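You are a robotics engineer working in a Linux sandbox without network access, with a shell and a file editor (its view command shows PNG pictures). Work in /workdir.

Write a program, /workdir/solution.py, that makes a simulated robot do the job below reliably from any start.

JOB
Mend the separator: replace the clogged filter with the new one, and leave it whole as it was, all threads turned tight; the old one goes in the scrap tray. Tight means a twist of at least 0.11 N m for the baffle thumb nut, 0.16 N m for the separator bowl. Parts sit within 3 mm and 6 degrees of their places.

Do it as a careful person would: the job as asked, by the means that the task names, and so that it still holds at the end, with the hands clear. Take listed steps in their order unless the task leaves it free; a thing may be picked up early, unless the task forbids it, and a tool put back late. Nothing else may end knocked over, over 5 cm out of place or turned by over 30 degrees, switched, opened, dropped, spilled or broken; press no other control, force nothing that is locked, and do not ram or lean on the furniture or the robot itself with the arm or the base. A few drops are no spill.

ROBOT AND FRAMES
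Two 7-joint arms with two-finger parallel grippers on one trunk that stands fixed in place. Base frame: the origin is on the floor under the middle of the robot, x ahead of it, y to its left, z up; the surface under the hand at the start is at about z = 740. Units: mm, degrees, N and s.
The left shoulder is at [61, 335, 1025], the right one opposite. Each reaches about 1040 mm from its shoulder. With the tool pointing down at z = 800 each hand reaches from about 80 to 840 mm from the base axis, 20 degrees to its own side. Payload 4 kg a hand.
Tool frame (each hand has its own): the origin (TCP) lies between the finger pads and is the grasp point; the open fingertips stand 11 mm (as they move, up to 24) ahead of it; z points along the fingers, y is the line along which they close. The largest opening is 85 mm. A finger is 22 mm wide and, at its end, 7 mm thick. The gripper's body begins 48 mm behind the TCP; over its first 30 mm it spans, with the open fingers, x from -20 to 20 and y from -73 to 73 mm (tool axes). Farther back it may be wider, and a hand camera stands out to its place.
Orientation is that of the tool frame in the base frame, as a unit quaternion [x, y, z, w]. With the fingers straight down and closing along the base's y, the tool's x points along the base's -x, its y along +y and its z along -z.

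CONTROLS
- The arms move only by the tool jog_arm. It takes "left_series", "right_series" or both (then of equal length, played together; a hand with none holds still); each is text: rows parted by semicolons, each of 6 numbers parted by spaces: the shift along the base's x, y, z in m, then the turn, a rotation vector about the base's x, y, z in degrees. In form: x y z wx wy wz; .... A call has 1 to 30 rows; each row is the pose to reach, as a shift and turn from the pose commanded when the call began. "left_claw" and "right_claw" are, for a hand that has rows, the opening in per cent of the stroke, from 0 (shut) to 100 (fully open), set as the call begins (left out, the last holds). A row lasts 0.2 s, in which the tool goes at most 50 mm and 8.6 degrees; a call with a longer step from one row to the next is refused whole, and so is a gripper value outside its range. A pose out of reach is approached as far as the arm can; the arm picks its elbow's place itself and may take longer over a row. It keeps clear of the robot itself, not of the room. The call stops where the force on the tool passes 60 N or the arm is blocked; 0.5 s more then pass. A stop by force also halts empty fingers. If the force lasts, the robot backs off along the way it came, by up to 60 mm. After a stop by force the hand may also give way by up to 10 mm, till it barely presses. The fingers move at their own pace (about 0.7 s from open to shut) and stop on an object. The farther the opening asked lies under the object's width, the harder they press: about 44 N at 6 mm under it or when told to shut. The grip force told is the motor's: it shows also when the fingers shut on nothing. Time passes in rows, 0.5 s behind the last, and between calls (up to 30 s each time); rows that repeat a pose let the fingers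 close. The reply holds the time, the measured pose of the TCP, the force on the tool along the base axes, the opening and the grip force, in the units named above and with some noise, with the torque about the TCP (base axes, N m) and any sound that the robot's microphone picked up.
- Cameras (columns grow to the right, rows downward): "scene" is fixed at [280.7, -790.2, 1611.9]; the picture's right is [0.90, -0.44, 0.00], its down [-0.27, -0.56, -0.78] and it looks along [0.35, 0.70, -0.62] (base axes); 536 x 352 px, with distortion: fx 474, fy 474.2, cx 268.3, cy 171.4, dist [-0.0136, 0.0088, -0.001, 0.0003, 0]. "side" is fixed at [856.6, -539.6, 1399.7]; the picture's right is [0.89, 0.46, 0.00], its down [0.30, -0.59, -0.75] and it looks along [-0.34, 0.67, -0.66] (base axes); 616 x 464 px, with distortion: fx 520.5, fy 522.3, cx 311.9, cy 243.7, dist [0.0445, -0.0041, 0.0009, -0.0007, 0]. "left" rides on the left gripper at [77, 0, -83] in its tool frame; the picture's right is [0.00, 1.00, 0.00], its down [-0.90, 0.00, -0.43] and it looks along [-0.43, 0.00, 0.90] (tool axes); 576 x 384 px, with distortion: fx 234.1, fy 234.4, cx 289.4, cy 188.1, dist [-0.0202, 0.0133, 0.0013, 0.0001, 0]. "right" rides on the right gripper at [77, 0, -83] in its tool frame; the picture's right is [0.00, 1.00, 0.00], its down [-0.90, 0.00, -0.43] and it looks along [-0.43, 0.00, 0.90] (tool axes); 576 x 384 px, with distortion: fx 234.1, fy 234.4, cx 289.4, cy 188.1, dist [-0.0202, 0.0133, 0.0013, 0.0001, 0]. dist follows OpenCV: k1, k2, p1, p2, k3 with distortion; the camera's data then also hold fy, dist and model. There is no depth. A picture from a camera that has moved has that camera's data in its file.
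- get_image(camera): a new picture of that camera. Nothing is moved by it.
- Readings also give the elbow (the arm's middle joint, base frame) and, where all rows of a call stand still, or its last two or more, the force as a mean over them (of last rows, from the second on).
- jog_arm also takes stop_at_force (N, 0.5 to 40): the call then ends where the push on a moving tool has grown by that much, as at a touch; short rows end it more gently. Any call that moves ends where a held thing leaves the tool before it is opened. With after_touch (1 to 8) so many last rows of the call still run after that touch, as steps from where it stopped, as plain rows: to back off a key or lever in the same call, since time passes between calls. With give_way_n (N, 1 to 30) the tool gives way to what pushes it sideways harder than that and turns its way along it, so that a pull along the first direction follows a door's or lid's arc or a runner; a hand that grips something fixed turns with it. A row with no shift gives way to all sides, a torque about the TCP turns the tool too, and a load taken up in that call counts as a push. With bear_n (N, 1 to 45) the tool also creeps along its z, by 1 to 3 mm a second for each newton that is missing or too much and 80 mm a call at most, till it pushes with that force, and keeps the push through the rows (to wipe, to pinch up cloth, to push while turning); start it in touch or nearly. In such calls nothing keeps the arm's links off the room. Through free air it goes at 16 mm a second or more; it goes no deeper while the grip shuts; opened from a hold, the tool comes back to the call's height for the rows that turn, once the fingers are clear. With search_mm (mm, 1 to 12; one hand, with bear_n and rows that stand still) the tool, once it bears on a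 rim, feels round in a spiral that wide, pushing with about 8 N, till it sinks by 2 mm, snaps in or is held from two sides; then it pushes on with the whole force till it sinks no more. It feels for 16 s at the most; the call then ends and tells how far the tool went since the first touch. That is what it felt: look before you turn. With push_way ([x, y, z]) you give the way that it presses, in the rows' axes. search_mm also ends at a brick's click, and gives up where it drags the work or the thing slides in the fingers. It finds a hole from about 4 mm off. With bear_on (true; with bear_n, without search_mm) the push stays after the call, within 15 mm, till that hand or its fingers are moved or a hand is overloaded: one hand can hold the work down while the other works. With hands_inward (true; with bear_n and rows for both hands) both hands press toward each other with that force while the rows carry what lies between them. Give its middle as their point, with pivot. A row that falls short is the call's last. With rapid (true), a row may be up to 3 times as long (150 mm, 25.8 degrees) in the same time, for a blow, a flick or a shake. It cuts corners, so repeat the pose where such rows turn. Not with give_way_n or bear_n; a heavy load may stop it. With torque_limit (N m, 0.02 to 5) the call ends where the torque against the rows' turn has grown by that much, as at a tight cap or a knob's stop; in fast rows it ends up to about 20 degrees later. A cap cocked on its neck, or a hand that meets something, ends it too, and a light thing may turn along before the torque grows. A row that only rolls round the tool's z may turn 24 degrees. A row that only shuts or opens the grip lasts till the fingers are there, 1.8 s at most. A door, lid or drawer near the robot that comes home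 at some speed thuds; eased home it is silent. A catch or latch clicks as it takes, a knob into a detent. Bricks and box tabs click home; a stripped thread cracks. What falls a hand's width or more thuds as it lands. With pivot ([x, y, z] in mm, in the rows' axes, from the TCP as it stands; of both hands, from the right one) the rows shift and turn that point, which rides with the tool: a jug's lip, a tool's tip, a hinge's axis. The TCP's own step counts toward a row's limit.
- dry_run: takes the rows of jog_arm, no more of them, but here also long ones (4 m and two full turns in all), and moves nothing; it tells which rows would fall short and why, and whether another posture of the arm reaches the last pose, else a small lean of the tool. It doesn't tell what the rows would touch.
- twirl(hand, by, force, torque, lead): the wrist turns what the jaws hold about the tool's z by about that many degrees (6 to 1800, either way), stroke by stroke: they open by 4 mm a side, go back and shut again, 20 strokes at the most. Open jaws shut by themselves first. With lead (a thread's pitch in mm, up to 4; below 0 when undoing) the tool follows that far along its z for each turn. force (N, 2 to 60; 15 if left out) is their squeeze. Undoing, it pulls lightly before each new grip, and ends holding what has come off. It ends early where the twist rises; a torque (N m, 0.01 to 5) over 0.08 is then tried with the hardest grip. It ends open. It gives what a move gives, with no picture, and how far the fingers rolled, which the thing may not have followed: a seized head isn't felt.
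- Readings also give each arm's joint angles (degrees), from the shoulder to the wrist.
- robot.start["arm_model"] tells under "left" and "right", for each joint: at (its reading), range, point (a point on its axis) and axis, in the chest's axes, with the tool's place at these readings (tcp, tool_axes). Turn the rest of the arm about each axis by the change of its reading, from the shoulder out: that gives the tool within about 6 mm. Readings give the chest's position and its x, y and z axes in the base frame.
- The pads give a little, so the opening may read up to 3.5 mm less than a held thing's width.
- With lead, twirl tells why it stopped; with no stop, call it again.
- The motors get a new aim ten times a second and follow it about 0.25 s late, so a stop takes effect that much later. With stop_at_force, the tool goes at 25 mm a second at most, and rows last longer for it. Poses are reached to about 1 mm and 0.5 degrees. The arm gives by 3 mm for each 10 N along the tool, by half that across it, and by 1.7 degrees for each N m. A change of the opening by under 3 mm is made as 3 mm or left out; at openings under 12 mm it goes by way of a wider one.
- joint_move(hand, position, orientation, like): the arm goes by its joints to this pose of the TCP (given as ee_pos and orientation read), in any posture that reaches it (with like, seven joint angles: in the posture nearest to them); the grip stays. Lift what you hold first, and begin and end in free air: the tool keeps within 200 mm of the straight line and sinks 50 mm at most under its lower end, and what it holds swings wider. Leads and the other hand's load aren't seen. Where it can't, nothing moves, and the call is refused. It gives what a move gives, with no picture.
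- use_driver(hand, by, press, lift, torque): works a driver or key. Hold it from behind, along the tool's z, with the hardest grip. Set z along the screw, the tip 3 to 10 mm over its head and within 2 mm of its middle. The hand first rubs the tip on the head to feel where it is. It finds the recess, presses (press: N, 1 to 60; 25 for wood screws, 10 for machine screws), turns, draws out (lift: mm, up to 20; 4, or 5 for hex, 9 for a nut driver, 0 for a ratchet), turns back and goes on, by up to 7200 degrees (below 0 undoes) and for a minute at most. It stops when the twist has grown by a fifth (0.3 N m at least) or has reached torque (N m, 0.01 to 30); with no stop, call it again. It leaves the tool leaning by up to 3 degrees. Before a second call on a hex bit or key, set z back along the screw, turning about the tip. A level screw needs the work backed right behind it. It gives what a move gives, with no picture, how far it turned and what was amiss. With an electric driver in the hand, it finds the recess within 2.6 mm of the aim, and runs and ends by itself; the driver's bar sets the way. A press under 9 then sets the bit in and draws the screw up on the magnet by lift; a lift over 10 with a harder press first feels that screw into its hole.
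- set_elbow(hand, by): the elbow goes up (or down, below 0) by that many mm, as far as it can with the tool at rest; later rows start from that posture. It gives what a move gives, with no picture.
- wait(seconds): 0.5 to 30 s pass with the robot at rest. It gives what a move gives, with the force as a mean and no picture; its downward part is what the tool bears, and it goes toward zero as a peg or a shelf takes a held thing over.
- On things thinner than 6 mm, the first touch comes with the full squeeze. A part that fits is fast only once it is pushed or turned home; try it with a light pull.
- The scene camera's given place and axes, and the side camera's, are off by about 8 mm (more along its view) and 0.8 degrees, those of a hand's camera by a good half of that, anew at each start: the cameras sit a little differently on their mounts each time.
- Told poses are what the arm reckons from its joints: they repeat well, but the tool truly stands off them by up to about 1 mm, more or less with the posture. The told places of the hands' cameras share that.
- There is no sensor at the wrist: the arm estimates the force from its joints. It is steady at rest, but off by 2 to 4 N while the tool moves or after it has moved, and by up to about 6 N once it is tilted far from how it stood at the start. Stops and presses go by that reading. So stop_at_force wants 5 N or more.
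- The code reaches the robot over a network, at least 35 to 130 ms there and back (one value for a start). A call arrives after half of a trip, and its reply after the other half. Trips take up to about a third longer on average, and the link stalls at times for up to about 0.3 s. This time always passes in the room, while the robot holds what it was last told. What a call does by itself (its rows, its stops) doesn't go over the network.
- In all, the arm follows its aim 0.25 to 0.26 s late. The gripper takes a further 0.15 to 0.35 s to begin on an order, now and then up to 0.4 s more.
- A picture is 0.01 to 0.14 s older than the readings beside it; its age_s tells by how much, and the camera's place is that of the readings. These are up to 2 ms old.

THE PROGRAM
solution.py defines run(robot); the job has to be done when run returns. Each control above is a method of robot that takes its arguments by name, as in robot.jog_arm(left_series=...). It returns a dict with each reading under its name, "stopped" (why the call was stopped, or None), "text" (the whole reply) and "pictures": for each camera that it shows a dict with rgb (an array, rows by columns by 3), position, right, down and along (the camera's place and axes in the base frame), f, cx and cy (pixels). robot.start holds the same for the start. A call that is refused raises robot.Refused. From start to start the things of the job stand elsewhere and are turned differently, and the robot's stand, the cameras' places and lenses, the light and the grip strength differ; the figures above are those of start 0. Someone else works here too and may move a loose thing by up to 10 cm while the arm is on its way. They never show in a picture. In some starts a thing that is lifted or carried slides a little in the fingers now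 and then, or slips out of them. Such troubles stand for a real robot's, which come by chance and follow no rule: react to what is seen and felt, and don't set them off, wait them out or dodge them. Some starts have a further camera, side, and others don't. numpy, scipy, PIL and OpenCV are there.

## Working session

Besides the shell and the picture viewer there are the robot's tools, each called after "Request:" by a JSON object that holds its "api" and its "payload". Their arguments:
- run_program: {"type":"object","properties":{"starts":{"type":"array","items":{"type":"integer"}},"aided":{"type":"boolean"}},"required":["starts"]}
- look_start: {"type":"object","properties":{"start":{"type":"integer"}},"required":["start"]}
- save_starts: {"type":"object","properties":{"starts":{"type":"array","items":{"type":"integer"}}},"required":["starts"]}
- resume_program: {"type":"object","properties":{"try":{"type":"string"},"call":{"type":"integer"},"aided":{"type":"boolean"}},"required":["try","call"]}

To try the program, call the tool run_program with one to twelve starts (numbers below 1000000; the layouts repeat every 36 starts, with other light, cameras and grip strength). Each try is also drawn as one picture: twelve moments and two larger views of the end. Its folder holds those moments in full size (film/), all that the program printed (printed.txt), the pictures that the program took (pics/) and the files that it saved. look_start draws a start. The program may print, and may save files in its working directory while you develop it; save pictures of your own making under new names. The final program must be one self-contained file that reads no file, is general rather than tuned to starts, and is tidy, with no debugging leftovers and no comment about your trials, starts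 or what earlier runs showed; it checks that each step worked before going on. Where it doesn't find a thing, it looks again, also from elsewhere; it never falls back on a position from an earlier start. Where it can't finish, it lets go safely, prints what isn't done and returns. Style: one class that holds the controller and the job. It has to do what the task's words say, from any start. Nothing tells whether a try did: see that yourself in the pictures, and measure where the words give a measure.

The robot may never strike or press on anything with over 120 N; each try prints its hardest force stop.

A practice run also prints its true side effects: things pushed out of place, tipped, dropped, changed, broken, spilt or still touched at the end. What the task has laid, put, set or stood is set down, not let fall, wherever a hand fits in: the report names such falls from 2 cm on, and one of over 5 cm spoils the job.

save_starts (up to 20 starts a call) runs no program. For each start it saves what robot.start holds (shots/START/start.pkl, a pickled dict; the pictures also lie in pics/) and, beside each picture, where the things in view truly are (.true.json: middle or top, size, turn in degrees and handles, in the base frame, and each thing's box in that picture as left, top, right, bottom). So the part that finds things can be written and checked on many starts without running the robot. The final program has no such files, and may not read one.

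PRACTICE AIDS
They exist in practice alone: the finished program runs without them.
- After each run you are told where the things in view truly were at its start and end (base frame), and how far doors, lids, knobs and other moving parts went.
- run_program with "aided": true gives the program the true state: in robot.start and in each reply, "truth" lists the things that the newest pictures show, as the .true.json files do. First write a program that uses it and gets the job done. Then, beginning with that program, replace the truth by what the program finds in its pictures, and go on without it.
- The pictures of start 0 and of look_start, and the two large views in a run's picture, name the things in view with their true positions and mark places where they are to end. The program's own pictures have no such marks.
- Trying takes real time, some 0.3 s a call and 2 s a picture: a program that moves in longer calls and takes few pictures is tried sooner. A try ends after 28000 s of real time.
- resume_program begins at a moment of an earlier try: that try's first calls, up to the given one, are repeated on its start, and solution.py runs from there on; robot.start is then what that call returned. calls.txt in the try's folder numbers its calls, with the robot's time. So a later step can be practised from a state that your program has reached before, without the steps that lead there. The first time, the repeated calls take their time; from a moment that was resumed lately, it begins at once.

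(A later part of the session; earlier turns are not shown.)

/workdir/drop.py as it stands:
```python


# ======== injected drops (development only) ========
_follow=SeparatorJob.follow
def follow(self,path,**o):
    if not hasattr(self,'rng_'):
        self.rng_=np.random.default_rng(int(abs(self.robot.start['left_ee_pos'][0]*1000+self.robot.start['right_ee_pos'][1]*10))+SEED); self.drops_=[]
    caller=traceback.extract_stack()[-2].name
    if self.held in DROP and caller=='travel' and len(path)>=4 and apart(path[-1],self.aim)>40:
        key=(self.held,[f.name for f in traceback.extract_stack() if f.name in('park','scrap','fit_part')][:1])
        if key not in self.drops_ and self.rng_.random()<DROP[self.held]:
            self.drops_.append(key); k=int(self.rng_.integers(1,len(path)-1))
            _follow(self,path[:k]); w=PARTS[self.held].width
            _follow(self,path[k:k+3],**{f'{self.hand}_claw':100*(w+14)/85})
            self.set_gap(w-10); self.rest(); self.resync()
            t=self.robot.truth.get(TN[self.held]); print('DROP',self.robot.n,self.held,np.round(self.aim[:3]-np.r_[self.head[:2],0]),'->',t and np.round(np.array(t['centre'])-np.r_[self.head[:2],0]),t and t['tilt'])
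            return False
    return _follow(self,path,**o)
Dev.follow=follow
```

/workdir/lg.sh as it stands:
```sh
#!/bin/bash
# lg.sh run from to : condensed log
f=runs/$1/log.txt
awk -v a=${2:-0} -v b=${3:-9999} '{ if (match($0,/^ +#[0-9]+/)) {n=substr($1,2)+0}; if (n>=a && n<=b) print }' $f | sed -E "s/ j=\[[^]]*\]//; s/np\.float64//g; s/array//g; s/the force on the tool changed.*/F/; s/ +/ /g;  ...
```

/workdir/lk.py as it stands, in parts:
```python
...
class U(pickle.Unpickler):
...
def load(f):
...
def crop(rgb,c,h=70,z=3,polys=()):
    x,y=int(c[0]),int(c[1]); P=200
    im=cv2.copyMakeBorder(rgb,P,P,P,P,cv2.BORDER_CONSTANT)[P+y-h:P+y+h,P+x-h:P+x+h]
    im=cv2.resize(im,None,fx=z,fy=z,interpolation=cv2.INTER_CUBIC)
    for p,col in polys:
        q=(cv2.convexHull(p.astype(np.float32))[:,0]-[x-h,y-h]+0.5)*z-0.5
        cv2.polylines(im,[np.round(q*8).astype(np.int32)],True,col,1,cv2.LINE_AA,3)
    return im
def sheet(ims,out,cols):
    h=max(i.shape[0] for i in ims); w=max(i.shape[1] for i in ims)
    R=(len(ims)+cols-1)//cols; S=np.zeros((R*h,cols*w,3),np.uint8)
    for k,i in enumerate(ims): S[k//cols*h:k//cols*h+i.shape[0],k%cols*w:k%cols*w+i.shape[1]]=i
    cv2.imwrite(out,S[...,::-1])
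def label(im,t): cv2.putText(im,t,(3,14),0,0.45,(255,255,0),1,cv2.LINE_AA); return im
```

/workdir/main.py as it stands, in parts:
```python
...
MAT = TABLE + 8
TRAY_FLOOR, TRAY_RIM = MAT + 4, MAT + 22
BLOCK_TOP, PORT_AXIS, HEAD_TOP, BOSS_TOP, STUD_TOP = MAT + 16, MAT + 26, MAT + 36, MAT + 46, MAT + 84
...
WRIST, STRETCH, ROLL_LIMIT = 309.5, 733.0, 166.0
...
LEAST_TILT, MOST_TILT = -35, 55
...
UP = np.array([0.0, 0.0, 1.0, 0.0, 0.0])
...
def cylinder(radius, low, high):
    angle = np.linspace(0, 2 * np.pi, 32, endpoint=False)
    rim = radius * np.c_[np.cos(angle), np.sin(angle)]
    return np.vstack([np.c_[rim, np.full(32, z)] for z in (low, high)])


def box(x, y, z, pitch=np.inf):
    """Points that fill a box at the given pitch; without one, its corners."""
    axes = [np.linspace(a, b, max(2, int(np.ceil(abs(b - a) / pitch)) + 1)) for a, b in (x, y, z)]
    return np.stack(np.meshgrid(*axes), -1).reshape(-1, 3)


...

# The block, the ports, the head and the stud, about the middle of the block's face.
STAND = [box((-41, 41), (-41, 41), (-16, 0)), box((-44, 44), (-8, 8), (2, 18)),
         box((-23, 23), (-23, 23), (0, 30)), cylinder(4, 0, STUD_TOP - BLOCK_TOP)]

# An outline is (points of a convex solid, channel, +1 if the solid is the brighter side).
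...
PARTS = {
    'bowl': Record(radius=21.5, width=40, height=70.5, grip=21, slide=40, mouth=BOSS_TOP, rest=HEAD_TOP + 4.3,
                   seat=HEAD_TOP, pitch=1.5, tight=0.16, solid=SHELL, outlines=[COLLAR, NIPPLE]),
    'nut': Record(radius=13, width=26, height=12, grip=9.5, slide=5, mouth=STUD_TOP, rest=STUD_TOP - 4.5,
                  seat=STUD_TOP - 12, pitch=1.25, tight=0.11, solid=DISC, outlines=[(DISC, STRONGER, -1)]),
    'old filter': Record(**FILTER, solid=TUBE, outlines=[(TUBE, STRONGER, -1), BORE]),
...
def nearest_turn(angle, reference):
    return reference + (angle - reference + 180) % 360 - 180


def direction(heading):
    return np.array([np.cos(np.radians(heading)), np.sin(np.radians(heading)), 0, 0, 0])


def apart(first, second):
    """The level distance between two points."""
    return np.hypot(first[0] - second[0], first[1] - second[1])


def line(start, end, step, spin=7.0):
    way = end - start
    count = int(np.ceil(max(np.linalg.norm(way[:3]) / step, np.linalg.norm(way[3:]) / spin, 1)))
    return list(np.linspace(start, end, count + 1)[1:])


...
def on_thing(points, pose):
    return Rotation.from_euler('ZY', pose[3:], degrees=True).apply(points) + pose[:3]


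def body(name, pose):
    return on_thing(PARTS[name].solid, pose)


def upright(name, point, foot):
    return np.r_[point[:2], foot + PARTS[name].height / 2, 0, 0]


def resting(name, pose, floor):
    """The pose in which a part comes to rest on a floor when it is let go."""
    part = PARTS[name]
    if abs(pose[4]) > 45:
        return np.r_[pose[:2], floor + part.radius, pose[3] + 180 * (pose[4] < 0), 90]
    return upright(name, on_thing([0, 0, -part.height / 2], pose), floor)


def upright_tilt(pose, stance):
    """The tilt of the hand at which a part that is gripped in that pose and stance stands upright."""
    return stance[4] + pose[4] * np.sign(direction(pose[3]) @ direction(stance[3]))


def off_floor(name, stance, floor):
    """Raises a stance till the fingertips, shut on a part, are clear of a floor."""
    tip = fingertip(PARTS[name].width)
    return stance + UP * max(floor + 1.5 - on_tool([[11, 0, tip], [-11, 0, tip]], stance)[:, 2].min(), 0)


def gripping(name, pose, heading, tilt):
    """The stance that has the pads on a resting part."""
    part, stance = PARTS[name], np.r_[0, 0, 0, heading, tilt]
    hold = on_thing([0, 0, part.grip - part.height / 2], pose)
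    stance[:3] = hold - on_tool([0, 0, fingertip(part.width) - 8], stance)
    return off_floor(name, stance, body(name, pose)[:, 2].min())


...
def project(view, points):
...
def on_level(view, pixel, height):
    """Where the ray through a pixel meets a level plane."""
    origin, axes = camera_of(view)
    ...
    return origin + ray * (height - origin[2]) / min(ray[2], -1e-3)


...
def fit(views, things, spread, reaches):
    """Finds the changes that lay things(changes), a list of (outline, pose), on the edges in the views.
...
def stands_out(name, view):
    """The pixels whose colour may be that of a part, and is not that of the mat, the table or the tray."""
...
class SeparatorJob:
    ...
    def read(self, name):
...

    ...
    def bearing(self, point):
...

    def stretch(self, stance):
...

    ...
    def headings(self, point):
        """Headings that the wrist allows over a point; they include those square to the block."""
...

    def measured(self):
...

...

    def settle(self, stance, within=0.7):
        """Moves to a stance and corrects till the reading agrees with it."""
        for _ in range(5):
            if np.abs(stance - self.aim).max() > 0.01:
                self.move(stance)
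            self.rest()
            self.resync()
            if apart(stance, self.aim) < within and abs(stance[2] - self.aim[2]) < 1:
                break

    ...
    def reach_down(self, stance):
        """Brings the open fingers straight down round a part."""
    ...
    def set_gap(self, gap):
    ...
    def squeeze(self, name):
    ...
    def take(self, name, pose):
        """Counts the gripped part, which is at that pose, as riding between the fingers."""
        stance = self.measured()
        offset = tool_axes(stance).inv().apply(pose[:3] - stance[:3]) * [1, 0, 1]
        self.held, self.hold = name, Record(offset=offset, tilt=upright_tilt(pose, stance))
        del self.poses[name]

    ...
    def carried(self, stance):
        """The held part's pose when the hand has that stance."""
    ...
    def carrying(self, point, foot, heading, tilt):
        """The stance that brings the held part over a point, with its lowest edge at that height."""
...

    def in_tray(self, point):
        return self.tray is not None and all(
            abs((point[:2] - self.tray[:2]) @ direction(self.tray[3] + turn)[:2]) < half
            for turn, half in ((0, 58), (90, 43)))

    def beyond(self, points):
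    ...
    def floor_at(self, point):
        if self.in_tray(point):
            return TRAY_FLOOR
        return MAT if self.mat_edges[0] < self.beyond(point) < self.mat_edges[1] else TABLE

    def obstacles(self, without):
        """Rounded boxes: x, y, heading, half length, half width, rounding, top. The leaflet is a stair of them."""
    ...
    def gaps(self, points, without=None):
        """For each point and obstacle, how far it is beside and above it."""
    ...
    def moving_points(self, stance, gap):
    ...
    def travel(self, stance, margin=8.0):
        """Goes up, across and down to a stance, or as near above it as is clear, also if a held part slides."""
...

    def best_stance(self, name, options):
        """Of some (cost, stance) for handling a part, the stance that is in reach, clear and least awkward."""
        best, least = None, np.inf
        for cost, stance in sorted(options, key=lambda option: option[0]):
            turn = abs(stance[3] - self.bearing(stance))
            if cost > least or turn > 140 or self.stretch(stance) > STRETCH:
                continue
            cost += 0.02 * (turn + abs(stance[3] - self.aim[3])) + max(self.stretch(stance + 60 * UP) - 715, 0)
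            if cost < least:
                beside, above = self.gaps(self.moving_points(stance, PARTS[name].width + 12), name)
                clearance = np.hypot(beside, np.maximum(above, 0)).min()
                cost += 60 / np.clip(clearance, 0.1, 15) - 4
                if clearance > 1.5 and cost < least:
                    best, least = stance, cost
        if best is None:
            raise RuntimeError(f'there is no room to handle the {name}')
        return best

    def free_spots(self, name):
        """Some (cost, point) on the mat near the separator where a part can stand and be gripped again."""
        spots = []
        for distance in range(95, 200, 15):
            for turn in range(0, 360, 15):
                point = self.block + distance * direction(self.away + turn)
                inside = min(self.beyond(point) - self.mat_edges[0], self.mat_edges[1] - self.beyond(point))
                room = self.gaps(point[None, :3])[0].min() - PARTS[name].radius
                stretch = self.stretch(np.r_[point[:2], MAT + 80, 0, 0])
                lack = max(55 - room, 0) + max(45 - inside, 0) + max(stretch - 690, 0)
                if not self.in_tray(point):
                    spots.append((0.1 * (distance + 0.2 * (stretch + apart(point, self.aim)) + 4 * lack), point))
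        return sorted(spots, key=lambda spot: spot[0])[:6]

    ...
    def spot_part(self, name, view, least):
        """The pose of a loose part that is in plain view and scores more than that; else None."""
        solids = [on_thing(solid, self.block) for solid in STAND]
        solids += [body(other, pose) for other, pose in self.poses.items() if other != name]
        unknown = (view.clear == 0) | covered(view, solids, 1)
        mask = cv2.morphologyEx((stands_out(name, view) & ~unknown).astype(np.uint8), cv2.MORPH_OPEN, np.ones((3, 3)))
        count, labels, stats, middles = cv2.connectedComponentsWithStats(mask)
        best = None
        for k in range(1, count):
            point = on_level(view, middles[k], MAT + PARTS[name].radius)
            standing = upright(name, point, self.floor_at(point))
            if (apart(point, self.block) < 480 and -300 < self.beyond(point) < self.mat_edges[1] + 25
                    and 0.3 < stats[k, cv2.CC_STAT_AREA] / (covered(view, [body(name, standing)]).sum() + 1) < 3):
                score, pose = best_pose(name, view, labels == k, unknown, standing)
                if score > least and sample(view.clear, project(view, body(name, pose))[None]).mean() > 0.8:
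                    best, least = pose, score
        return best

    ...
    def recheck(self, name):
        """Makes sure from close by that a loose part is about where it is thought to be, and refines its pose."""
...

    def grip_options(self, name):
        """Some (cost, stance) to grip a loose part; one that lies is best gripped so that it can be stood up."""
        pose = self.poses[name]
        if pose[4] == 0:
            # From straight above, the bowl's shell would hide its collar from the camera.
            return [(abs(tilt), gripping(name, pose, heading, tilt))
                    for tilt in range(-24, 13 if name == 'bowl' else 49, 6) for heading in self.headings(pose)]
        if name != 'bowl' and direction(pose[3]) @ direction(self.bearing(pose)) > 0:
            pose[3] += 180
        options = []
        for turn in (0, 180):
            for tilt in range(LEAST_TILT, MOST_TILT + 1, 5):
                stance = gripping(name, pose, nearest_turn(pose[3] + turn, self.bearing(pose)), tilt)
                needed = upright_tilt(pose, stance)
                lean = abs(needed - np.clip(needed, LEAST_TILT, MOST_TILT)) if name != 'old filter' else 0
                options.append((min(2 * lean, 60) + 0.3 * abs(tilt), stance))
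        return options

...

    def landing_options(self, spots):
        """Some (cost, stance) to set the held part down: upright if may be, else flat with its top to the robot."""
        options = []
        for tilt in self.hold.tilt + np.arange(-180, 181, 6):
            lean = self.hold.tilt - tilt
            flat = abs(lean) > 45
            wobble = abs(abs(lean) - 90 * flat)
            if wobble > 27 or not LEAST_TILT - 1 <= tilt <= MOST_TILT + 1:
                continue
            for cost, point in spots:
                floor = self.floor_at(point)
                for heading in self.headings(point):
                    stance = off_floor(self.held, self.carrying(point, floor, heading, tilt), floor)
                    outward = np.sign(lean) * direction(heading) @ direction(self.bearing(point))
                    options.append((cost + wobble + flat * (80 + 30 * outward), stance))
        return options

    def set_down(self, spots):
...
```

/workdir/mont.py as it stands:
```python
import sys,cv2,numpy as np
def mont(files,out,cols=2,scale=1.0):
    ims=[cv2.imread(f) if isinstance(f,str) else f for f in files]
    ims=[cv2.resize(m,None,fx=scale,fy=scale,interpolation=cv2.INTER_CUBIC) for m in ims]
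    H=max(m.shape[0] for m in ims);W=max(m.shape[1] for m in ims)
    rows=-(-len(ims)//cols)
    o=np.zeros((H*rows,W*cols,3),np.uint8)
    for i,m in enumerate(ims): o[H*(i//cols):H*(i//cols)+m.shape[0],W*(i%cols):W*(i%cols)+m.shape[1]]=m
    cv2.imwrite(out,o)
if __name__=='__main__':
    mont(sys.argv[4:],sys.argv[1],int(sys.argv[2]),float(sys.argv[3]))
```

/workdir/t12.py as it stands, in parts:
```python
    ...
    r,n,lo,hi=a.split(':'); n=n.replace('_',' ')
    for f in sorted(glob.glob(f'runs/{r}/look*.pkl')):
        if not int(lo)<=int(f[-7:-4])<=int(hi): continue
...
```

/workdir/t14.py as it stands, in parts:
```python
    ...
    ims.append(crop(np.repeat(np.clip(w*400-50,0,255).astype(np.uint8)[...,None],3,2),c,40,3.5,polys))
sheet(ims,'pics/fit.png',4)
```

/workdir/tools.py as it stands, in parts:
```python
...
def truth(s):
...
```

```bash
cd /workdir && W=235 ./lg.sh 023_start10 272 312 | grep -v 'wait\[' | sed -E "s/\('(bowl|nut|old filter)', \[[^]]*\], [0-9]+\),? ?//g; s/'(bowl|nut|old filter)': \(\[[^]]*\]\),? ?//g"
```

```text
 #272 jog_arm[15] t=483.3 p=[653.4, -73.4, 847.0] F=[-0.8, -1.1, 1.0] Tz=0.0 gap=34.5/0.2 {} 
 LOOK 274 [653.5 -73.5 847.4 88.78 -5.11] [('new filter', [652.0, -72.0, 759.0], 90)]
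< recheck ['new filter'] [652.95 -71.22 759. 269.37 90. ] 
 #275 jog_arm[1] t=485.4 p=[653.4, -71.8, 847.3] F=[-0.4, -1.2, 0.2] Tz=0.03 gap=34.5/0.1 {} 
 #277 jog_arm[15] t=490.2 p=[652.7, -71.6, 774.5] F=[0.3, -0.3, 1.0] Tz=0.02 gap=34.5/0.1 {'stop_at_force': 8} 
 LOOK 280 [652.8 -71.8 774.8 89.27 -5.11] [('new filter', [652.0, -72.0, 759.0], 90)]
< recheck ['new filter'] [653.41 -71.39 759. 268.43 90. ] 
 #281 jog_arm[1] t=494.1 p=[652.8, -71.8, 774.7] F=[-0.2, 0.5, 0.3] Tz=0.01 gap=21.6/32.1 {claw: 14.11} 
< take ['new filter'] None (([ 1.82, 0. , 15.6 ]), (-95.1))
< pick ['new filter'] None 
> set_down [] call 281
< best_stance ['new filter'] [670.7 -94.73 774.7 30.02 -5.11] 
 #282 jog_arm[2] t=495.3 p=[652.2, -71.2, 806.2] F=[0.8, -0.1, -2.3] Tz=-0.02 gap=21.6/31.8 {} ['HOLD new [-1.2 0.9 0.6] tilt 90']
 #283 jog_arm[10] t=497.9 p=[670.8, -94.9, 806.2] F=[0.3, 0.0, 0.5] Tz=-0.01 gap=21.6/32.1 {} ['HOLD new [0.6 0.7 0.4] tilt 90']
 LOOK 285 [670.7 -94.8 806.3 30.42 -5.06] [('new filter', [672.0, -95.0, 790.0], 90)]
< note_loose_things [] None ({}, ([616., 230., 770., 90., 0.]))
< best_stance ['new filter'] [670.7 -94.73 774.7 30.02 -5.11] 
 #286 jog_arm[24] t=505.4 p=[670.7, -94.2, 774.8] F=[1.5, -1.9, 1.5] Tz=0.07 gap=21.6/32.2 {'stop_at_force': 6} ['HOLD new [0.3 1.4 0.1] tilt 90', "stopped in row 24 (right hand): F
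 #287 jog_arm[12] t=506.8 p=[670.4, -94.1, 774.8] F=[1.3, -1.4, 1.6] Tz=0.06 gap=21.6/32.3 {'stop_at_force': 6} ['HOLD new [0.5 1.6 0.1] tilt 90', "stopped in row 4 (right hand): F
< lower [(38.58)] True 748.09
 #288 jog_arm[1] t=508.1 p=[670.4, -94.1, 774.7] F=[1.6, -1.4, 0.8] Tz=0.07 gap=34.5/0.0 {claw: 40.0} 
 #289 jog_arm[2] t=509.1 p=[670.6, -94.1, 799.4] F=[1.6, 0.1, -0.7] Tz=-0.04 gap=34.5/0.0 {} 
 LOOK 291 [670.6 -94.1 799.4 29.93 -5.12] [('new filter', [670.0, -92.0, 759.0], 90)]
< recheck ['new filter'] [670.88 -91.78 759. 210.35 90. ] 
< set_down [] None 
> pick ['new filter'] call 291
< best_stance ['new filter'] [669.15 -92.79 775.24 30.35 0. ] 
 #292 jog_arm[1] t=511.2 p=[670.6, -94.1, 799.4] F=[2.1, -0.1, -0.4] Tz=-0.04 gap=34.5/0.1 {claw: 40.0} 
 #293 jog_arm[1] t=512.1 p=[670.6, -93.6, 815.6] F=[0.6, -0.4, -1.9] Tz=0.0 gap=34.5/0.1 {} 
 #294 jog_arm[4] t=513.5 p=[669.2, -92.8, 848.5] F=[1.4, -0.6, -0.4] Tz=-0.05 gap=34.5/0.0 {} 
 LOOK 296 [669.2 -92.8 848. 30.6 0.22] [('new filter', [670.0, -92.0, 759.0], 90)]
< recheck ['new filter'] [670.64 -92.26 759. 209.28 90. ] 
 #297 jog_arm[1] t=515.6 p=[669.8, -94.0, 848.2] F=[1.2, -1.0, -0.6] Tz=-0.11 gap=34.5/0.1 {} 
 #299 jog_arm[15] t=520.3 p=[668.4, -93.5, 774.6] F=[0.0, 0.1, 0.6] Tz=0.02 gap=34.5/0.1 {'stop_at_force': 8} 
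 LOOK 302 [668.7 -93.3 775.3 28.96 0.08] [('new filter', [670.0, -92.0, 759.0], 90)]
< recheck ['new filter'] [670.63 -92.07 759. 210.09 90. ] 
 #303 jog_arm[1] t=524.2 p=[668.7, -93.3, 775.2] F=[-0.5, 0.1, 0.6] Tz=0.01 gap=21.6/30.7 {claw: 14.11} 
< take ['new filter'] None (([ 2.26, -0. , 16.2 ]), (-89.9))
< pick ['new filter'] None 
> set_down [] call 303
< best_stance ['new filter'] [ 676.36 -108.1 775.2 15.02 0.08] 
 #304 jog_arm[2] t=525.4 p=[668.7, -92.5, 806.6] F=[0.9, -0.5, 0.3] Tz=-0.12 gap=21.6/30.4 {} ['HOLD new [-1.4 1.1 -0.6] tilt 90']
 #305 jog_arm[3] t=526.7 p=[676.7, -107.8, 805.8] F=[-0.8, 1.3, 0.3] Tz=-0.08 gap=21.6/30.0 {} ['HOLD new [-1. 0.6 -0.4] tilt 90']
 LOOK 307 [ 676.7 -107.7 806.1 15.17 0.03] [('new filter', [678.0, -108.0, 791.0], 90)]
< note_loose_things [] None ({}, ([616., 230., 770., 90., 0.]))
< best_stance ['new filter'] [ 676.36 -108.1 775.2 15.02 0.08] 
 #308 jog_arm[24] t=534.3 p=[676.4, -107.6, 774.4] F=[1.2, -1.4, 1.2] Tz=0.04 gap=21.6/30.1 {'stop_at_force': 6} ['HOLD new [-0.8 0.9 -0.8] tilt 90', "stopped in row 24 (right hand): F
 #309 jog_arm[11] t=535.8 p=[676.5, -107.6, 774.4] F=[1.4, -1.5, 0.8] Tz=0.02 gap=21.6/30.6 {'stop_at_force': 6} ['HOLD new [-0.9 0.8 -0.8] tilt 90', "stopped in row 4 (right hand): F
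< lower [(37.88)] True 747.18
 #310 jog_arm[1] t=537.0 p=[676.5, -107.6, 774.4] F=[1.4, -1.5, 0.9] Tz=0.04 gap=34.5/0.1 {claw: 40.0} 
 #311 jog_arm[2] t=538.0 p=[676.2, -107.3, 800.5] F=[0.7, -0.7, -1.1] Tz=0.06 gap=34.5/0.0 {} 
 LOOK 313 [ 676. -107.7 800. 15.17 -0.19] [('new filter', [678.0, -105.0, 759.0], 90)]
< recheck ['new filter'] [ 678.25 -105.11 759. 194.51 90. ] 
< set_down [] None 
> pick ['new filter'] call 313
< best_stance ['new filter'] [ 676.32 -105.61 775.24 14.51 0. ] 
```

```bash
cd /workdir && python3 - <<'E'
s=open('main.py').read()
def rep(a,b,n=1):
    global s
    assert s.count(a)==n,(a,s.count(a))
    s=s.replace(a,b)
rep('''def upright_tilt(pose, stance):
    """The tilt of the hand at which a part that is gripped in that pose and stance stands upright."""
    return stance[4] + pose[4] * np.sign(direction(pose[3]) @ direction(stance[3]))
''','''def upright_tilt(name, pose, stance):
    """The tilt of the hand at which a part so gripped stands upright; all but the bowl may stand on either end."""
    tilt = stance[4] + pose[4] * np.sign(direction(pose[3]) @ direction(stance[3]))
    return tilt if name == 'bowl' else (tilt + 80) % 180 - 80
''')
rep("tilt=upright_tilt(pose, stance))","tilt=upright_tilt(name, pose, stance))")
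rep('''    def in_tray(self, point):
        return self.tray is not None and all(
            abs((point[:2] - self.tray[:2]) @ direction(self.tray[3] + turn)[:2]) < half
            for turn, half in ((0, 58), (90, 43)))
''','''    def in_tray(self, point):
        return self.tray is not None and within(point, self.tray, 58, 43)
''')
rep('''def line(start, end, step, spin=7.0):''','''def within(point, pose, length, width):
    """Whether a point is over a rectangle of that half length and half width."""
    along, across = [(point[:2] - pose[:2]) @ direction(pose[3] + turn)[:2] for turn in (0, 90)]
    return abs(along) < length and abs(across) < width


def line(start, end, step, spin=7.0):''')
rep('''    def settle(self, stance, within=0.7):''','''    def settle(self, stance, tolerance=0.7):''')
rep("if apart(stance, self.aim) < within and","if apart(stance, self.aim) < tolerance and")
rep('''            return TRAY_FLOOR
''','''            return TRAY_FLOOR
        if within(point, self.block, 44, 44):
            return BLOCK_TOP
''')
rep('''    def best_stance(self, name, options):
        """Of some (cost, stance) for handling a part, the stance that is in reach, clear and least awkward."""
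        best, least = None, np.inf
        for cost, stance in sorted(options, key=lambda option: option[0]):
            turn = abs(stance[3] - self.bearing(stance))
            if cost > least or turn > 140 or self.stretch(stance) > STRETCH:
                continue
            cost += 0.02 * (turn + abs(stance[3] - self.aim[3])) + max(self.stretch(stance + 60 * UP) - 715, 0)
            if cost < least:
                beside, above = self.gaps(self.moving_points(stance, PARTS[name].width + 12), name)
                clearance = np.hypot(beside, np.maximum(above, 0)).min()
                cost += 60 / np.clip(clearance, 0.1, 15) - 4
                if clearance > 1.5 and cost < least:
                    best, least = stance, cost
        if best is None:
''','''    def awkwardness(self, name, stance):
        """What speaks against handling a part in a stance; infinite if that is out of reach or not clear."""
        turn = abs(stance[3] - self.bearing(stance))
        if turn > 140 or self.stretch(stance) > STRETCH:
            return np.inf
        beside, above = self.gaps(self.moving_points(stance, PARTS[name].width + 12), name)
        clearance = np.hypot(beside, np.maximum(above, 0)).min()
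        if clearance < 1.5:
            return np.inf
        strain = 0.02 * (turn + abs(stance[3] - self.aim[3])) + max(self.stretch(stance + 60 * UP) - 715, 0)
        return strain + 60 / min(clearance, 15) - 4

    def best_stance(self, name, options):
        """Of some (cost, stance) for handling a part, the stance whose cost and awkwardness are least."""
        best, least = None, np.inf
        for cost, stance in sorted(options, key=lambda option: option[0]):
            if cost < least:
                cost += self.awkwardness(name, stance)
            if cost < least:
                best, least = stance, cost
        if best is None:
''')
rep("key=lambda spot: spot[0])[:6]","key=lambda spot: spot[0])[:10]")
rep('''        if name != 'bowl' and direction(pose[3]) @ direction(self.bearing(pose)) > 0:
            pose[3] += 180
''','')
rep("needed = upright_tilt(pose, stance)","needed = upright_tilt(name, pose, stance)")
rep("options.append((min(2 * lean, 60) + 0.3 * abs(tilt), stance))","options.append(((2 * lean if lean < 22 else 120) + 0.3 * abs(tilt), stance))")
rep('''        """Some (cost, stance) to set the held part down: upright if may be, else flat with its top to the robot."""
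        options = []
''','''        """Some (cost, stance) to set the held part down: upright if may be, else flat with room to stand it up."""
        name, options = self.held, []
''')
rep("if wobble > 27 or not","if wobble > (7 if flat else 27) or not")
rep('''                    stance = off_floor(self.held, self.carrying(point, floor, heading, tilt), floor)
                    outward = np.sign(lean) * direction(heading) @ direction(self.bearing(point))
                    options.append((cost + wobble + flat * (80 + 30 * outward), stance))
        return options
''','''                    stance = off_floor(name, self.carrying(point, floor, heading, tilt), floor)
                    options.append((cost + wobble + (80 + self.regrip_cost(stance, floor) if flat else 0), stance))
        return options

    def regrip_cost(self, stance, floor):
        """How awkward it is to stand the held part up after laying it flat in that stance."""
        pose = resting(self.held, self.carried(stance), floor)
        heading = nearest_turn(pose[3] + 180, self.bearing(pose))
        return min(self.awkwardness(self.held, gripping(self.held, pose, heading, MOST_TILT)), 100)
''')
rep('''        solids = [on_thing(solid, self.block) for solid in STAND]
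''','''        solids = [on_thing(solid, self.block) for solid in METAL + [WOOD] * (name == 'old filter')]
''')
rep('''            point = on_level(view, middles[k], MAT + PARTS[name].radius)
            standing = upright(name, point, self.floor_at(point))
''','''            floor = BLOCK_TOP
            for _ in range(3):
                point = on_level(view, middles[k], floor + PARTS[name].radius)
                floor = self.floor_at(point)
            standing = upright(name, point, floor)
''')
rep('''# The block, the ports, the head and the stud, about the middle of the block's face.
STAND = [box((-41, 41), (-41, 41), (-16, 0)), box((-44, 44), (-8, 8), (2, 18)),
         box((-23, 23), (-23, 23), (0, 30)), cylinder(4, 0, STUD_TOP - BLOCK_TOP)]
''','''# The block, and the ports, the head and the stud, about the middle of the block's face.
WOOD = box((-41, 41), (-41, 41), (-16, 0))
METAL = [box((-44, 44), (-8, 8), (2, 18)), box((-23, 23), (-23, 23), (0, 30)), cylinder(4, 0, STUD_TOP - BLOCK_TOP)]
''')
open('main.py','w').write(s)
E
cat > t18.py <<'E'
from lk import *
# t18.py run name lo hi : spot_part on stored looks, with pictures
r,n,lo,hi=sys.argv[1:5]; n=n.replace('_',' '); ims=[]
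for f in sorted(glob.glob(f'runs/{r}/look*.pkl')):
    if not int(lo)<=int(f[-7:-4])<=int(hi): continue
    d=load(f); j=d.job; v=d.view; t=d.truth[n]
    if not t: continue
    p=j.spot_part(n,v,0.6); print(f[5:-4],d.stack[-2:],t['centre'],t['tilt'],p)
    c=project(v,np.array([t['centre']],float))[0]
    if not (0<c[0]<576 and 0<c[1]<384): continue
    ims.append(label(crop(d.pic['rgb'],c,50,3,[] if p is None else [(project(v,body(n,p)),(255,0,0))]),f[7:-4]))
    ims.append(crop(np.repeat(stands_out(n,v).astype(np.uint8)[...,None]*255,3,2),c,50,3))
sheet(ims[:12],'pics/fit.png',4)
E
python3 t18.py 023_start7 new_filter 247 300; python3 t18.py 023_start8 new_filter 222 275
```

```text
023_start7/look254 ['locate', 'inspect'] [654.0, -8.0, 777.0] 0 [652.08  -7.39 777.     0.     0.  ]
023_start7/look257 ['locate', 'inspect'] [654.0, -8.0, 777.0] 0 [652.66  -7.72 777.     0.     0.  ]
023_start7/look262 ['locate', 'search'] [654.0, -8.0, 777.0] 0 [652.3   -7.51 777.     0.     0.  ]
023_start7/look269 ['locate', 'search'] [654.0, -8.0, 777.0] 0 [652.68  -7.23 777.     0.     0.  ]
023_start7/look276 ['locate', 'inspect'] [654.0, -8.0, 777.0] 0 [652.22  -7.67 777.     0.     0.  ]
023_start7/look279 ['locate', 'inspect'] [654.0, -8.0, 777.0] 0 [652.34  -7.35 777.     0.     0.  ]
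023_start7/look284 ['locate', 'search'] [654.0, -8.0, 777.0] 0 [652.27  -7.46 777.     0.     0.  ]
023_start7/look291 ['locate', 'inspect'] [654.0, -8.0, 777.0] 0 [652.37  -7.4  777.     0.     0.  ]
023_start7/look294 ['locate', 'inspect'] [654.0, -8.0, 777.0] 0 [652.37  -7.78 777.     0.     0.  ]
023_start7/look299 ['locate', 'search'] [654.0, -8.0, 777.0] 0 [652.69  -7.26 777.     0.     0.  ]
023_start8/look229 ['locate', 'inspect'] [693.0, -63.0, 777.0] 0 [692.37 -63.3  777.     0.     0.  ]
023_start8/look232 ['locate', 'inspect'] [693.0, -63.0, 777.0] 0 [692.44 -63.22 777.     0.     0.  ]
023_start8/look237 ['locate', 'search'] [693.0, -63.0, 777.0] 0 [692.18 -63.46 777.     0.     0.  ]
023_start8/look244 ['locate', 'inspect'] [693.0, -63.0, 777.0] 0 None
023_start8/look247 ['locate', 'inspect'] [693.0, -63.0, 777.0] 0 [692.44 -63.25 777.     0.     0.  ]
023_start8/look252 ['locate', 'search'] [693.0, -63.0, 777.0] 0 [692.12 -63.28 777.     0.     0.  ]
023_start8/look259 ['locate', 'inspect'] [693.0, -63.0, 777.0] 0 [692.58 -63.38 777.     0.     0.  ]
023_start8/look262 ['locate', 'inspect'] [693.0, -63.0, 777.0] 0 [683.56 -53.16 761.     0.     0.  ]
023_start8/look267 ['locate', 'search'] [693.0, -63.0, 777.0] 0 [691.99 -62.91 777.     0.     0.  ]
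023_start8/look271 ['locate', 'search'] [693.0, -63.0, 777.0] 0 [691.94 -63.66 777.     0.     0.  ]
023_start8/look274 ['locate', 'search'] [693.0, -63.0, 777.0] 0 [692.69 -62.96 777.     0.     0.  ]
```

View /workdir/pics/fit.png

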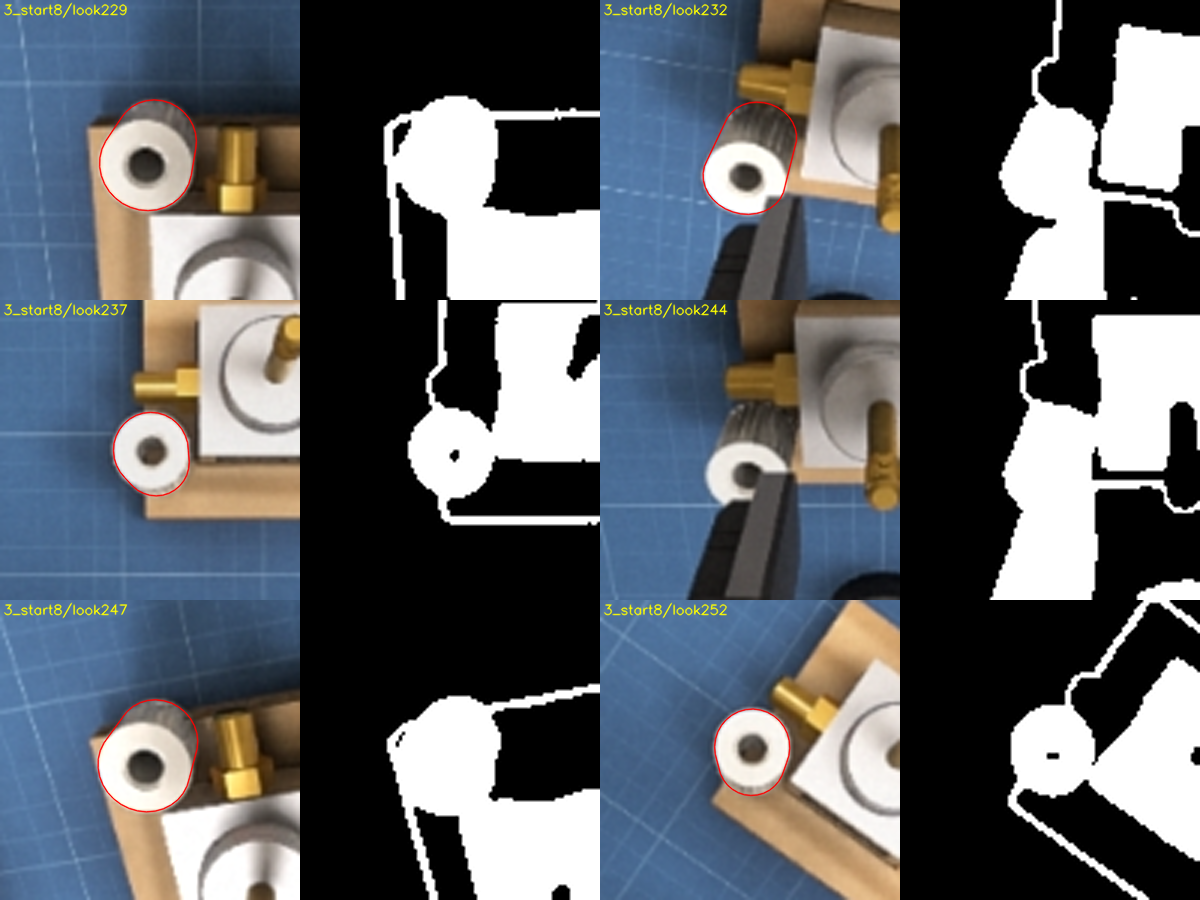

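```bash
cd /workdir && python3 - <<'E'
s=open('main.py').read()
a=s.index("    def grip_options(self, name):"); b=s.index("    def landing_options(self, spots):")
s=s[:a]+'''    def standing_grips(self, name):
        """Some (cost, stance) to grip a standing part; in a tight place it can be taken by its top."""
        part, pose = PARTS[name], self.poses[name]
        # From straight above, the bowl's shell would hide its collar from the camera.
        tilts = range(-24, 13 if name == 'bowl' else 49, 6)
        return [(abs(tilt) + 40 * (rise > 0), gripping(name, pose, heading, tilt) + rise * UP)
                for rise in (0, min(part.height - part.grip + 2, 25))
                for tilt in tilts for heading in self.headings(pose)]

    def lying_grips(self, name):
        """Some (cost, stance) to grip a lying part, best so that it can be stood up; a filter also by its ends."""
        pose, options = self.poses[name], []
        for turn in (0, 180):
            for tilt in range(LEAST_TILT, MOST_TILT + 1, 5):
                stance = gripping(name, pose, nearest_turn(pose[3] + turn, self.bearing(pose)), tilt)
                needed = upright_tilt(name, pose, stance)
                lean = abs(needed - np.clip(needed, LEAST_TILT, MOST_TILT)) if name != 'old filter' else 0
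                options.append(((2 * lean if lean < 22 else 120) + 0.3 * abs(tilt), stance))
            if 'filter' in name:
                options.append((170, gripping(name, pose, nearest_turn(pose[3] + turn + 90, self.bearing(pose)), 0)))
        return options

    def pick(self, name):
        """Takes a part that stands or lies loose, looking at it from above and again between the fingers."""
        planned = self.poses[name]
        stance = self.best_stance(name, self.lying_grips(name) if planned[4] else self.standing_grips(name))
        self.set_gap(PARTS[name].width + 12)
        self.travel(stance + max(MAT + 100 - stance[2], 40) * UP)
        self.reach_down(stance + self.recheck(name) - planned)
        pose = self.recheck(name)
        self.squeeze(name)
        self.take(name, pose)

'''+s[b:]
open('main.py','w').write(s)
E
(cat main.py dbg.py drop.py; echo "SEED=0; DROP={'new filter':1,'old filter':0.7,'nut':0.5,'bowl':0.4}") > solution.py;  awk 'length>120' main.py
```

```text
(no output)
```

Request:
{"api": "run_program", "payload": {"starts": [5,7,8,10,11,12], "aided": true}}

```text
start 5: the program ran to its end; ended at 2702 s after 1518 calls; force stops 0; side effects: none; picture: runs/024_start5/film.png
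truly, at the start (base frame, mm): new filter middle [714.0, 50.0, 761.0], turned -76.0 degrees; baffle thumb nut middle [615.0, 50.0, 826.0], turned -90.0 degrees; separator bowl middle [615.0, 50.0, 820.0], turned -90.0 degrees; clogged filter middle [615.0, 50.0, 807.0], turned -90.0 degrees; trap scrap top [615.0, 280.0, 752.0], turned -90.0 degrees; scrap tray middle [615.0, 280.0, 759.0], turned -90.0 degrees; separator head middle [615.0, 50.0, 790.0], turned -90.0 degrees; separator project board middle [605.0, 50.0, 752.0], turned -90.0 degrees
truly, at the end (base frame, mm): new filter middle [615.0, 51.0, 807.0], turned -24.0 degrees; baffle thumb nut middle [528.0, 138.0, 754.0], turned 154.0 degrees; separator bowl middle [505.0, 50.0, 783.0], turned 75.0 degrees; clogged filter middle [617.0, 279.0, 765.0], turned -14.0 degrees; trap scrap top [615.0, 280.0, 752.0], turned -90.0 degrees; separator head middle [615.0, 50.0, 790.0], turned -90.0 degrees; separator project board middle [605.0, 50.0, 752.0], turned -90.0 degrees; scrap tray middle [615.0, 280.0, 759.0], turned -90.0 degrees
DROP 176 nut [-79.  79. 799.] -> [-68.  72. 754.] 0
!! 178 the nut slipped out of the fingers
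DROP 203 old filter [ -0.  93. 840.] -> [  0.  59. 761.] 0
!! 205 the old filter slipped out of the fingers
DROP 256 new filter [ 12.  -0. 882.] -> [ 33.  -2. 777.] 0
!! 258 the new filter slipped out of the fingers
DROP 334 nut [ -0.   0. 870.] -> [-99.  40. 754.] 180
!! 336 the nut slipped out of the fingers
!! 510 the fingers did not close on the nut
!! 650 the nut did not screw down tight
!! 820 the nut did not screw down tight
!! 1014 the nut did not screw down tight
!! 1186 the nut did not screw down tight
!! 1350 the nut slipped out of the fingers
!! 1514 the nut did not screw down tight
Stopped: the nut did not screw down tight. Not done: screw the nut on tight, screw the bowl on tight.
cpu 33

start 7: the program ran to its end; ended at 1067 s after 626 calls; force stops 0; side effects: none; picture: runs/024_start7/film.png
truly, at the start (base frame, mm): new filter middle [677.0, -14.0, 761.0], turned 134.0 degrees; baffle thumb nut middle [615.0, 0.0, 826.0], turned -90.0 degrees; separator bowl middle [615.0, 0.0, 820.0], turned -90.0 degrees; clogged filter middle [615.0, 0.0, 807.0], turned -90.0 degrees; trap scrap top [615.0, 230.0, 752.0], turned -90.0 degrees; separator head middle [615.0, 0.0, 790.0], turned -90.0 degrees; separator project board middle [605.0, 0.0, 752.0], turned -90.0 degrees; scrap tray middle [615.0, 230.0, 759.0], turned -90.0 degrees
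truly, at the end (base frame, mm): new filter middle [614.0, 0.0, 807.0], turned 173.0 degrees; baffle thumb nut middle [615.0, 0.0, 826.0], turned -115.0 degrees; separator bowl middle [615.0, 0.0, 820.0], turned -163.0 degrees; clogged filter middle [621.0, 231.0, 765.0], turned -104.0 degrees; trap scrap top [615.0, 230.0, 752.0], turned -90.0 degrees; separator head middle [615.0, 0.0, 790.0], turned -89.0 degrees; separator project board middle [605.0, 0.0, 752.0], turned -90.0 degrees; scrap tray middle [615.0, 230.0, 759.0], turned -90.0 degrees; separator leaflet middle [891.0, 1.0, 873.0], turned -88.0 degrees
DROP 79 bowl [-14. -52. 903.] -> [-108. -165.  769.] 92
!! 81 the bowl slipped out of the fingers
DROP 202 old filter [ -2. 105. 838.] -> [ 14.  90. 761.] 0
!! 204 the old filter slipped out of the fingers
DROP 253 new filter [ 31.  -7. 883.] -> [ 40.  -9. 777.] 0
!! 255 the new filter slipped out of the fingers
DROP 325 nut [  0.  -1. 870.] -> [ 13. -70. 754.] 0
!! 327 the nut slipped out of the fingers
!! 352 the nut is not where it was expected
DROP 484 bowl [-109. -110.  843.] -> [-73. -92. 769.] 92
!! 486 the bowl slipped out of the fingers
!! 509 the bowl slipped out of the fingers
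The filter is replaced; the nut and the bowl are tight.
cpu 26

start 8: the program ran to its end; ended at 868 s after 484 calls; force stops 0; side effects: none; picture: runs/024_start8/film.png
truly, at the start (base frame, mm): new filter middle [672.0, -27.0, 761.0], turned 80.0 degrees; baffle thumb nut middle [715.0, -100.0, 826.0], turned -90.0 degrees; separator bowl middle [715.0, -100.0, 820.0], turned -90.0 degrees; clogged filter middle [715.0, -100.0, 807.0], turned -90.0 degrees; trap scrap top [715.0, 130.0, 752.0], turned -90.0 degrees; separator head middle [715.0, -100.0, 790.0], turned -90.0 degrees; scrap tray middle [715.0, 130.0, 759.0], turned -90.0 degrees; separator project board middle [705.0, -100.0, 752.0], turned -90.0 degrees
truly, at the end (base frame, mm): new filter middle [714.0, -99.0, 807.0], turned 31.0 degrees; baffle thumb nut middle [715.0, -99.0, 826.0], turned -115.0 degrees; separator bowl middle [715.0, -99.0, 820.0], turned 85.0 degrees; clogged filter middle [732.0, 160.0, 763.0], turned 127.0 degrees; trap scrap top [715.0, 131.0, 752.0], turned -90.0 degrees; separator head middle [715.0, -99.0, 790.0], turned -89.0 degrees; separator project board middle [705.0, -99.0, 752.0], turned -90.0 degrees; scrap tray middle [715.0, 131.0, 759.0], turned -90.0 degrees; separator leaflet middle [971.0, -137.0, 873.0], turned -91.0 degrees
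DROP 188 old filter [ -6. 225. 812.] -> [ 18. 260. 763.] 90
!! 190 the old filter slipped out of the fingers
DROP 219 new filter [-19.  33. 882.] -> [-25.  71. 759.] 90
!! 221 the new filter slipped out of the fingers
The filter is replaced; the nut and the bowl are tight.
cpu 17

start 10: the program ran to its end; ended at 573 s after 326 calls; force stops 0; side effects: none; picture: runs/024_start10/film.png
truly, at the start (base frame, mm): new filter middle [699.0, -101.0, 761.0], turned -77.0 degrees; baffle thumb nut middle [615.0, 0.0, 826.0], turned -90.0 degrees; separator bowl middle [615.0, 0.0, 820.0], turned -90.0 degrees; clogged filter middle [615.0, 0.0, 807.0], turned -90.0 degrees; trap scrap top [615.0, 230.0, 752.0], turned -90.0 degrees; separator head middle [615.0, 0.0, 790.0], turned -90.0 degrees; separator project board middle [605.0, 0.0, 752.0], turned -90.0 degrees; scrap tray middle [615.0, 230.0, 759.0], turned -90.0 degrees
truly, at the end (base frame, mm): new filter middle [699.0, -101.0, 761.0], turned -77.0 degrees; baffle thumb nut middle [507.0, 1.0, 754.0], turned -144.0 degrees; separator bowl middle [585.0, -120.0, 783.0], turned 41.0 degrees; clogged filter middle [641.0, 144.0, 759.0], turned -57.0 degrees; trap scrap top [615.0, 230.0, 752.0], turned -90.0 degrees; separator head middle [615.0, 0.0, 790.0], turned -90.0 degrees; separator project board middle [605.0, 0.0, 752.0], turned -90.0 degrees
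DROP 192 old filter [ -3. 158. 822.] -> [ 25. 144. 759.] 90
!! 194 the old filter slipped out of the fingers
!! 201 there is no room to handle the old filter
!! 221 the old filter was not found
!! 244 the old filter is not where it was expected
!! 259 the old filter is not where it was expected
!! 279 the old filter was not found
!! 302 the old filter is not where it was expected
!! 322 the old filter was not found
Stopped: the old filter was not found. Not done: put the old filter in the scrap tray, fit the new filter, screw the nut on tight, screw the bowl on tight.
cpu 33

start 11: the program ran to its end; ended at 954 s after 565 calls; force stops 0; side effects: none; picture: runs/024_start11/film.png
truly, at the start (base frame, mm): new filter middle [737.0, -242.0, 761.0], turned -40.0 degrees; baffle thumb nut middle [715.0, -100.0, 826.0], turned -90.0 degrees; separator bowl middle [715.0, -100.0, 820.0], turned -90.0 degrees; clogged filter middle [715.0, -100.0, 807.0], turned -90.0 degrees; trap scrap top [715.0, 130.0, 752.0], turned -90.0 degrees; scrap tray middle [715.0, 130.0, 759.0], turned -90.0 degrees; separator head middle [715.0, -100.0, 790.0], turned -90.0 degrees; separator project board middle [705.0, -100.0, 752.0], turned -90.0 degrees
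truly, at the end (base frame, mm): new filter middle [716.0, -100.0, 807.0], turned 1.0 degrees; baffle thumb nut middle [716.0, -99.0, 826.0], turned -122.0 degrees; separator bowl middle [716.0, -99.0, 820.0], turned -150.0 degrees; clogged filter middle [720.0, 131.0, 765.0], turned -120.0 degrees; trap scrap top [716.0, 131.0, 752.0], turned -90.0 degrees; separator head middle [716.0, -99.0, 790.0], turned -89.0 degrees; separator project board middle [706.0, -99.0, 752.0], turned -90.0 degrees; scrap tray middle [716.0, 131.0, 759.0], turned -90.0 degrees; separator leaflet middle [996.0, -109.0, 873.0], turned -91.0 degrees
DROP 225 new filter [ -1.   0. 882.] -> [   0. -108.  759.] 90
!! 227 the new filter slipped out of the fingers
DROP 419 bowl [-36.   1. 916.] -> [-108.    4.  769.] 92
!! 421 the bowl slipped out of the fingers
The filter is replaced; the nut and the bowl are tight.
cpu 18

start 12: the program ran to its end; ended at 822 s after 478 calls; force stops 0; side effects: none; picture: runs/024_start12/film.png
truly, at the start (base frame, mm): new filter middle [613.0, -34.0, 761.0], turned -51.0 degrees; baffle thumb nut middle [665.0, -100.0, 826.0], turned -90.0 degrees; separator bowl middle [665.0, -100.0, 820.0], turned -90.0 degrees; clogged filter middle [665.0, -100.0, 807.0], turned -90.0 degrees; trap scrap top [665.0, 130.0, 752.0], turned -90.0 degrees; separator head middle [665.0, -100.0, 790.0], turned -90.0 degrees; separator project board middle [655.0, -100.0, 752.0], turned -90.0 degrees; scrap tray middle [665.0, 130.0, 759.0], turned -90.0 degrees
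truly, at the end (base frame, mm): new filter middle [666.0, -99.0, 807.0], turned 7.0 degrees; baffle thumb nut middle [666.0, -100.0, 826.0], turned -133.0 degrees; separator bowl middle [666.0, -100.0, 820.0], turned 67.0 degrees; clogged filter middle [693.0, 120.0, 763.0], turned 12.0 degrees; trap scrap top [665.0, 130.0, 752.0], turned -90.0 degrees; separator head middle [666.0, -100.0, 790.0], turned -89.0 degrees; separator project board middle [656.0, -100.0, 752.0], turned -90.0 degrees; scrap tray middle [665.0, 130.0, 759.0], turned -90.0 degrees; separator leaflet middle [927.0, -177.0, 873.0], turned -90.0 degrees
DROP 191 old filter [ -3. 208. 822.] -> [ 27. 220. 763.] 90
!! 193 the old filter slipped out of the fingers
DROP 222 new filter [-15.  19. 882.] -> [-25.  33. 777.] 0
!! 224 the new filter slipped out of the fingers
!! 281 the nut is not where it was expected
The filter is replaced; the nut and the bowl are tight.
cpu 15
```

```bash
cd /workdir && for s in 5 7 8 11 12; do echo -n "$s: "; grep LOOK runs/024_start$s/log.txt | tail -1 | sed 's/.*\] \[(/(/' | cut -c1-220; done; python3 - <<'E'
from lk import *
ims=[]
for r,lo,hi in (('024_start5',160,400),('024_start7',140,400),('024_start11',140,400)):
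  for f in sorted(glob.glob(f'runs/{r}/look*.pkl')):
    n=int(f.split('look')[1][:-4])
    if not lo<=n<=hi: continue
    d=U(open(f,'rb')).load()
    t=d['truth'].get('baffle thumb nut')
    if not t or d['stack'][-1] not in('recheck',): continue
    d=load(f)
    if apart(d.job.measured(),t['centre'])>15: continue
    c=project(d.view,np.array([t['centre']],float))[0]
    im=crop(d.pic['rgb'],c,40,3.7)
    im=(255*(im/255)**0.55).astype(np.uint8)
    ims.append(label(im,f'{r[4:]} {n} tilt {t["tilt"]}'))
print(len(ims)); sheet(ims[:16],'pics/fit.png',4)
E
```

```text
5: ('bowl', [505.0, 50.0, 783.0], 0), ('nut', [528.0, 138.0, 754.0], 180), ('old filter', [617.0, 279.0, 765.0], 0), ('new filter', [615.0, 51.0, 807.0], 0)]
7: ('bowl', [615.0, 0.0, 820.0], 0), ('nut', [615.0, 0.0, 826.0], 0), ('old filter', [621.0, 231.0, 765.0], 0), ('new filter', [614.0, 0.0, 807.0], 0)]
8: ('bowl', [715.0, -99.0, 820.0], 0), ('nut', [715.0, -99.0, 826.0], 0), ('old filter', [732.0, 160.0, 763.0], 90), ('new filter', [714.0, -99.0, 807.0], 180)]
11: ('bowl', [716.0, -99.0, 820.0], 0), ('nut', [716.0, -99.0, 826.0], 0), ('old filter', [720.0, 131.0, 765.0], 0), ('new filter', [716.0, -100.0, 807.0], 180)]
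12: ('bowl', [666.0, -100.0, 820.0], 0), ('nut', [666.0, -100.0, 826.0], 0), ('old filter', [693.0, 120.0, 763.0], 90), ('new filter', [666.0, -99.0, 807.0], 0)]
13
```

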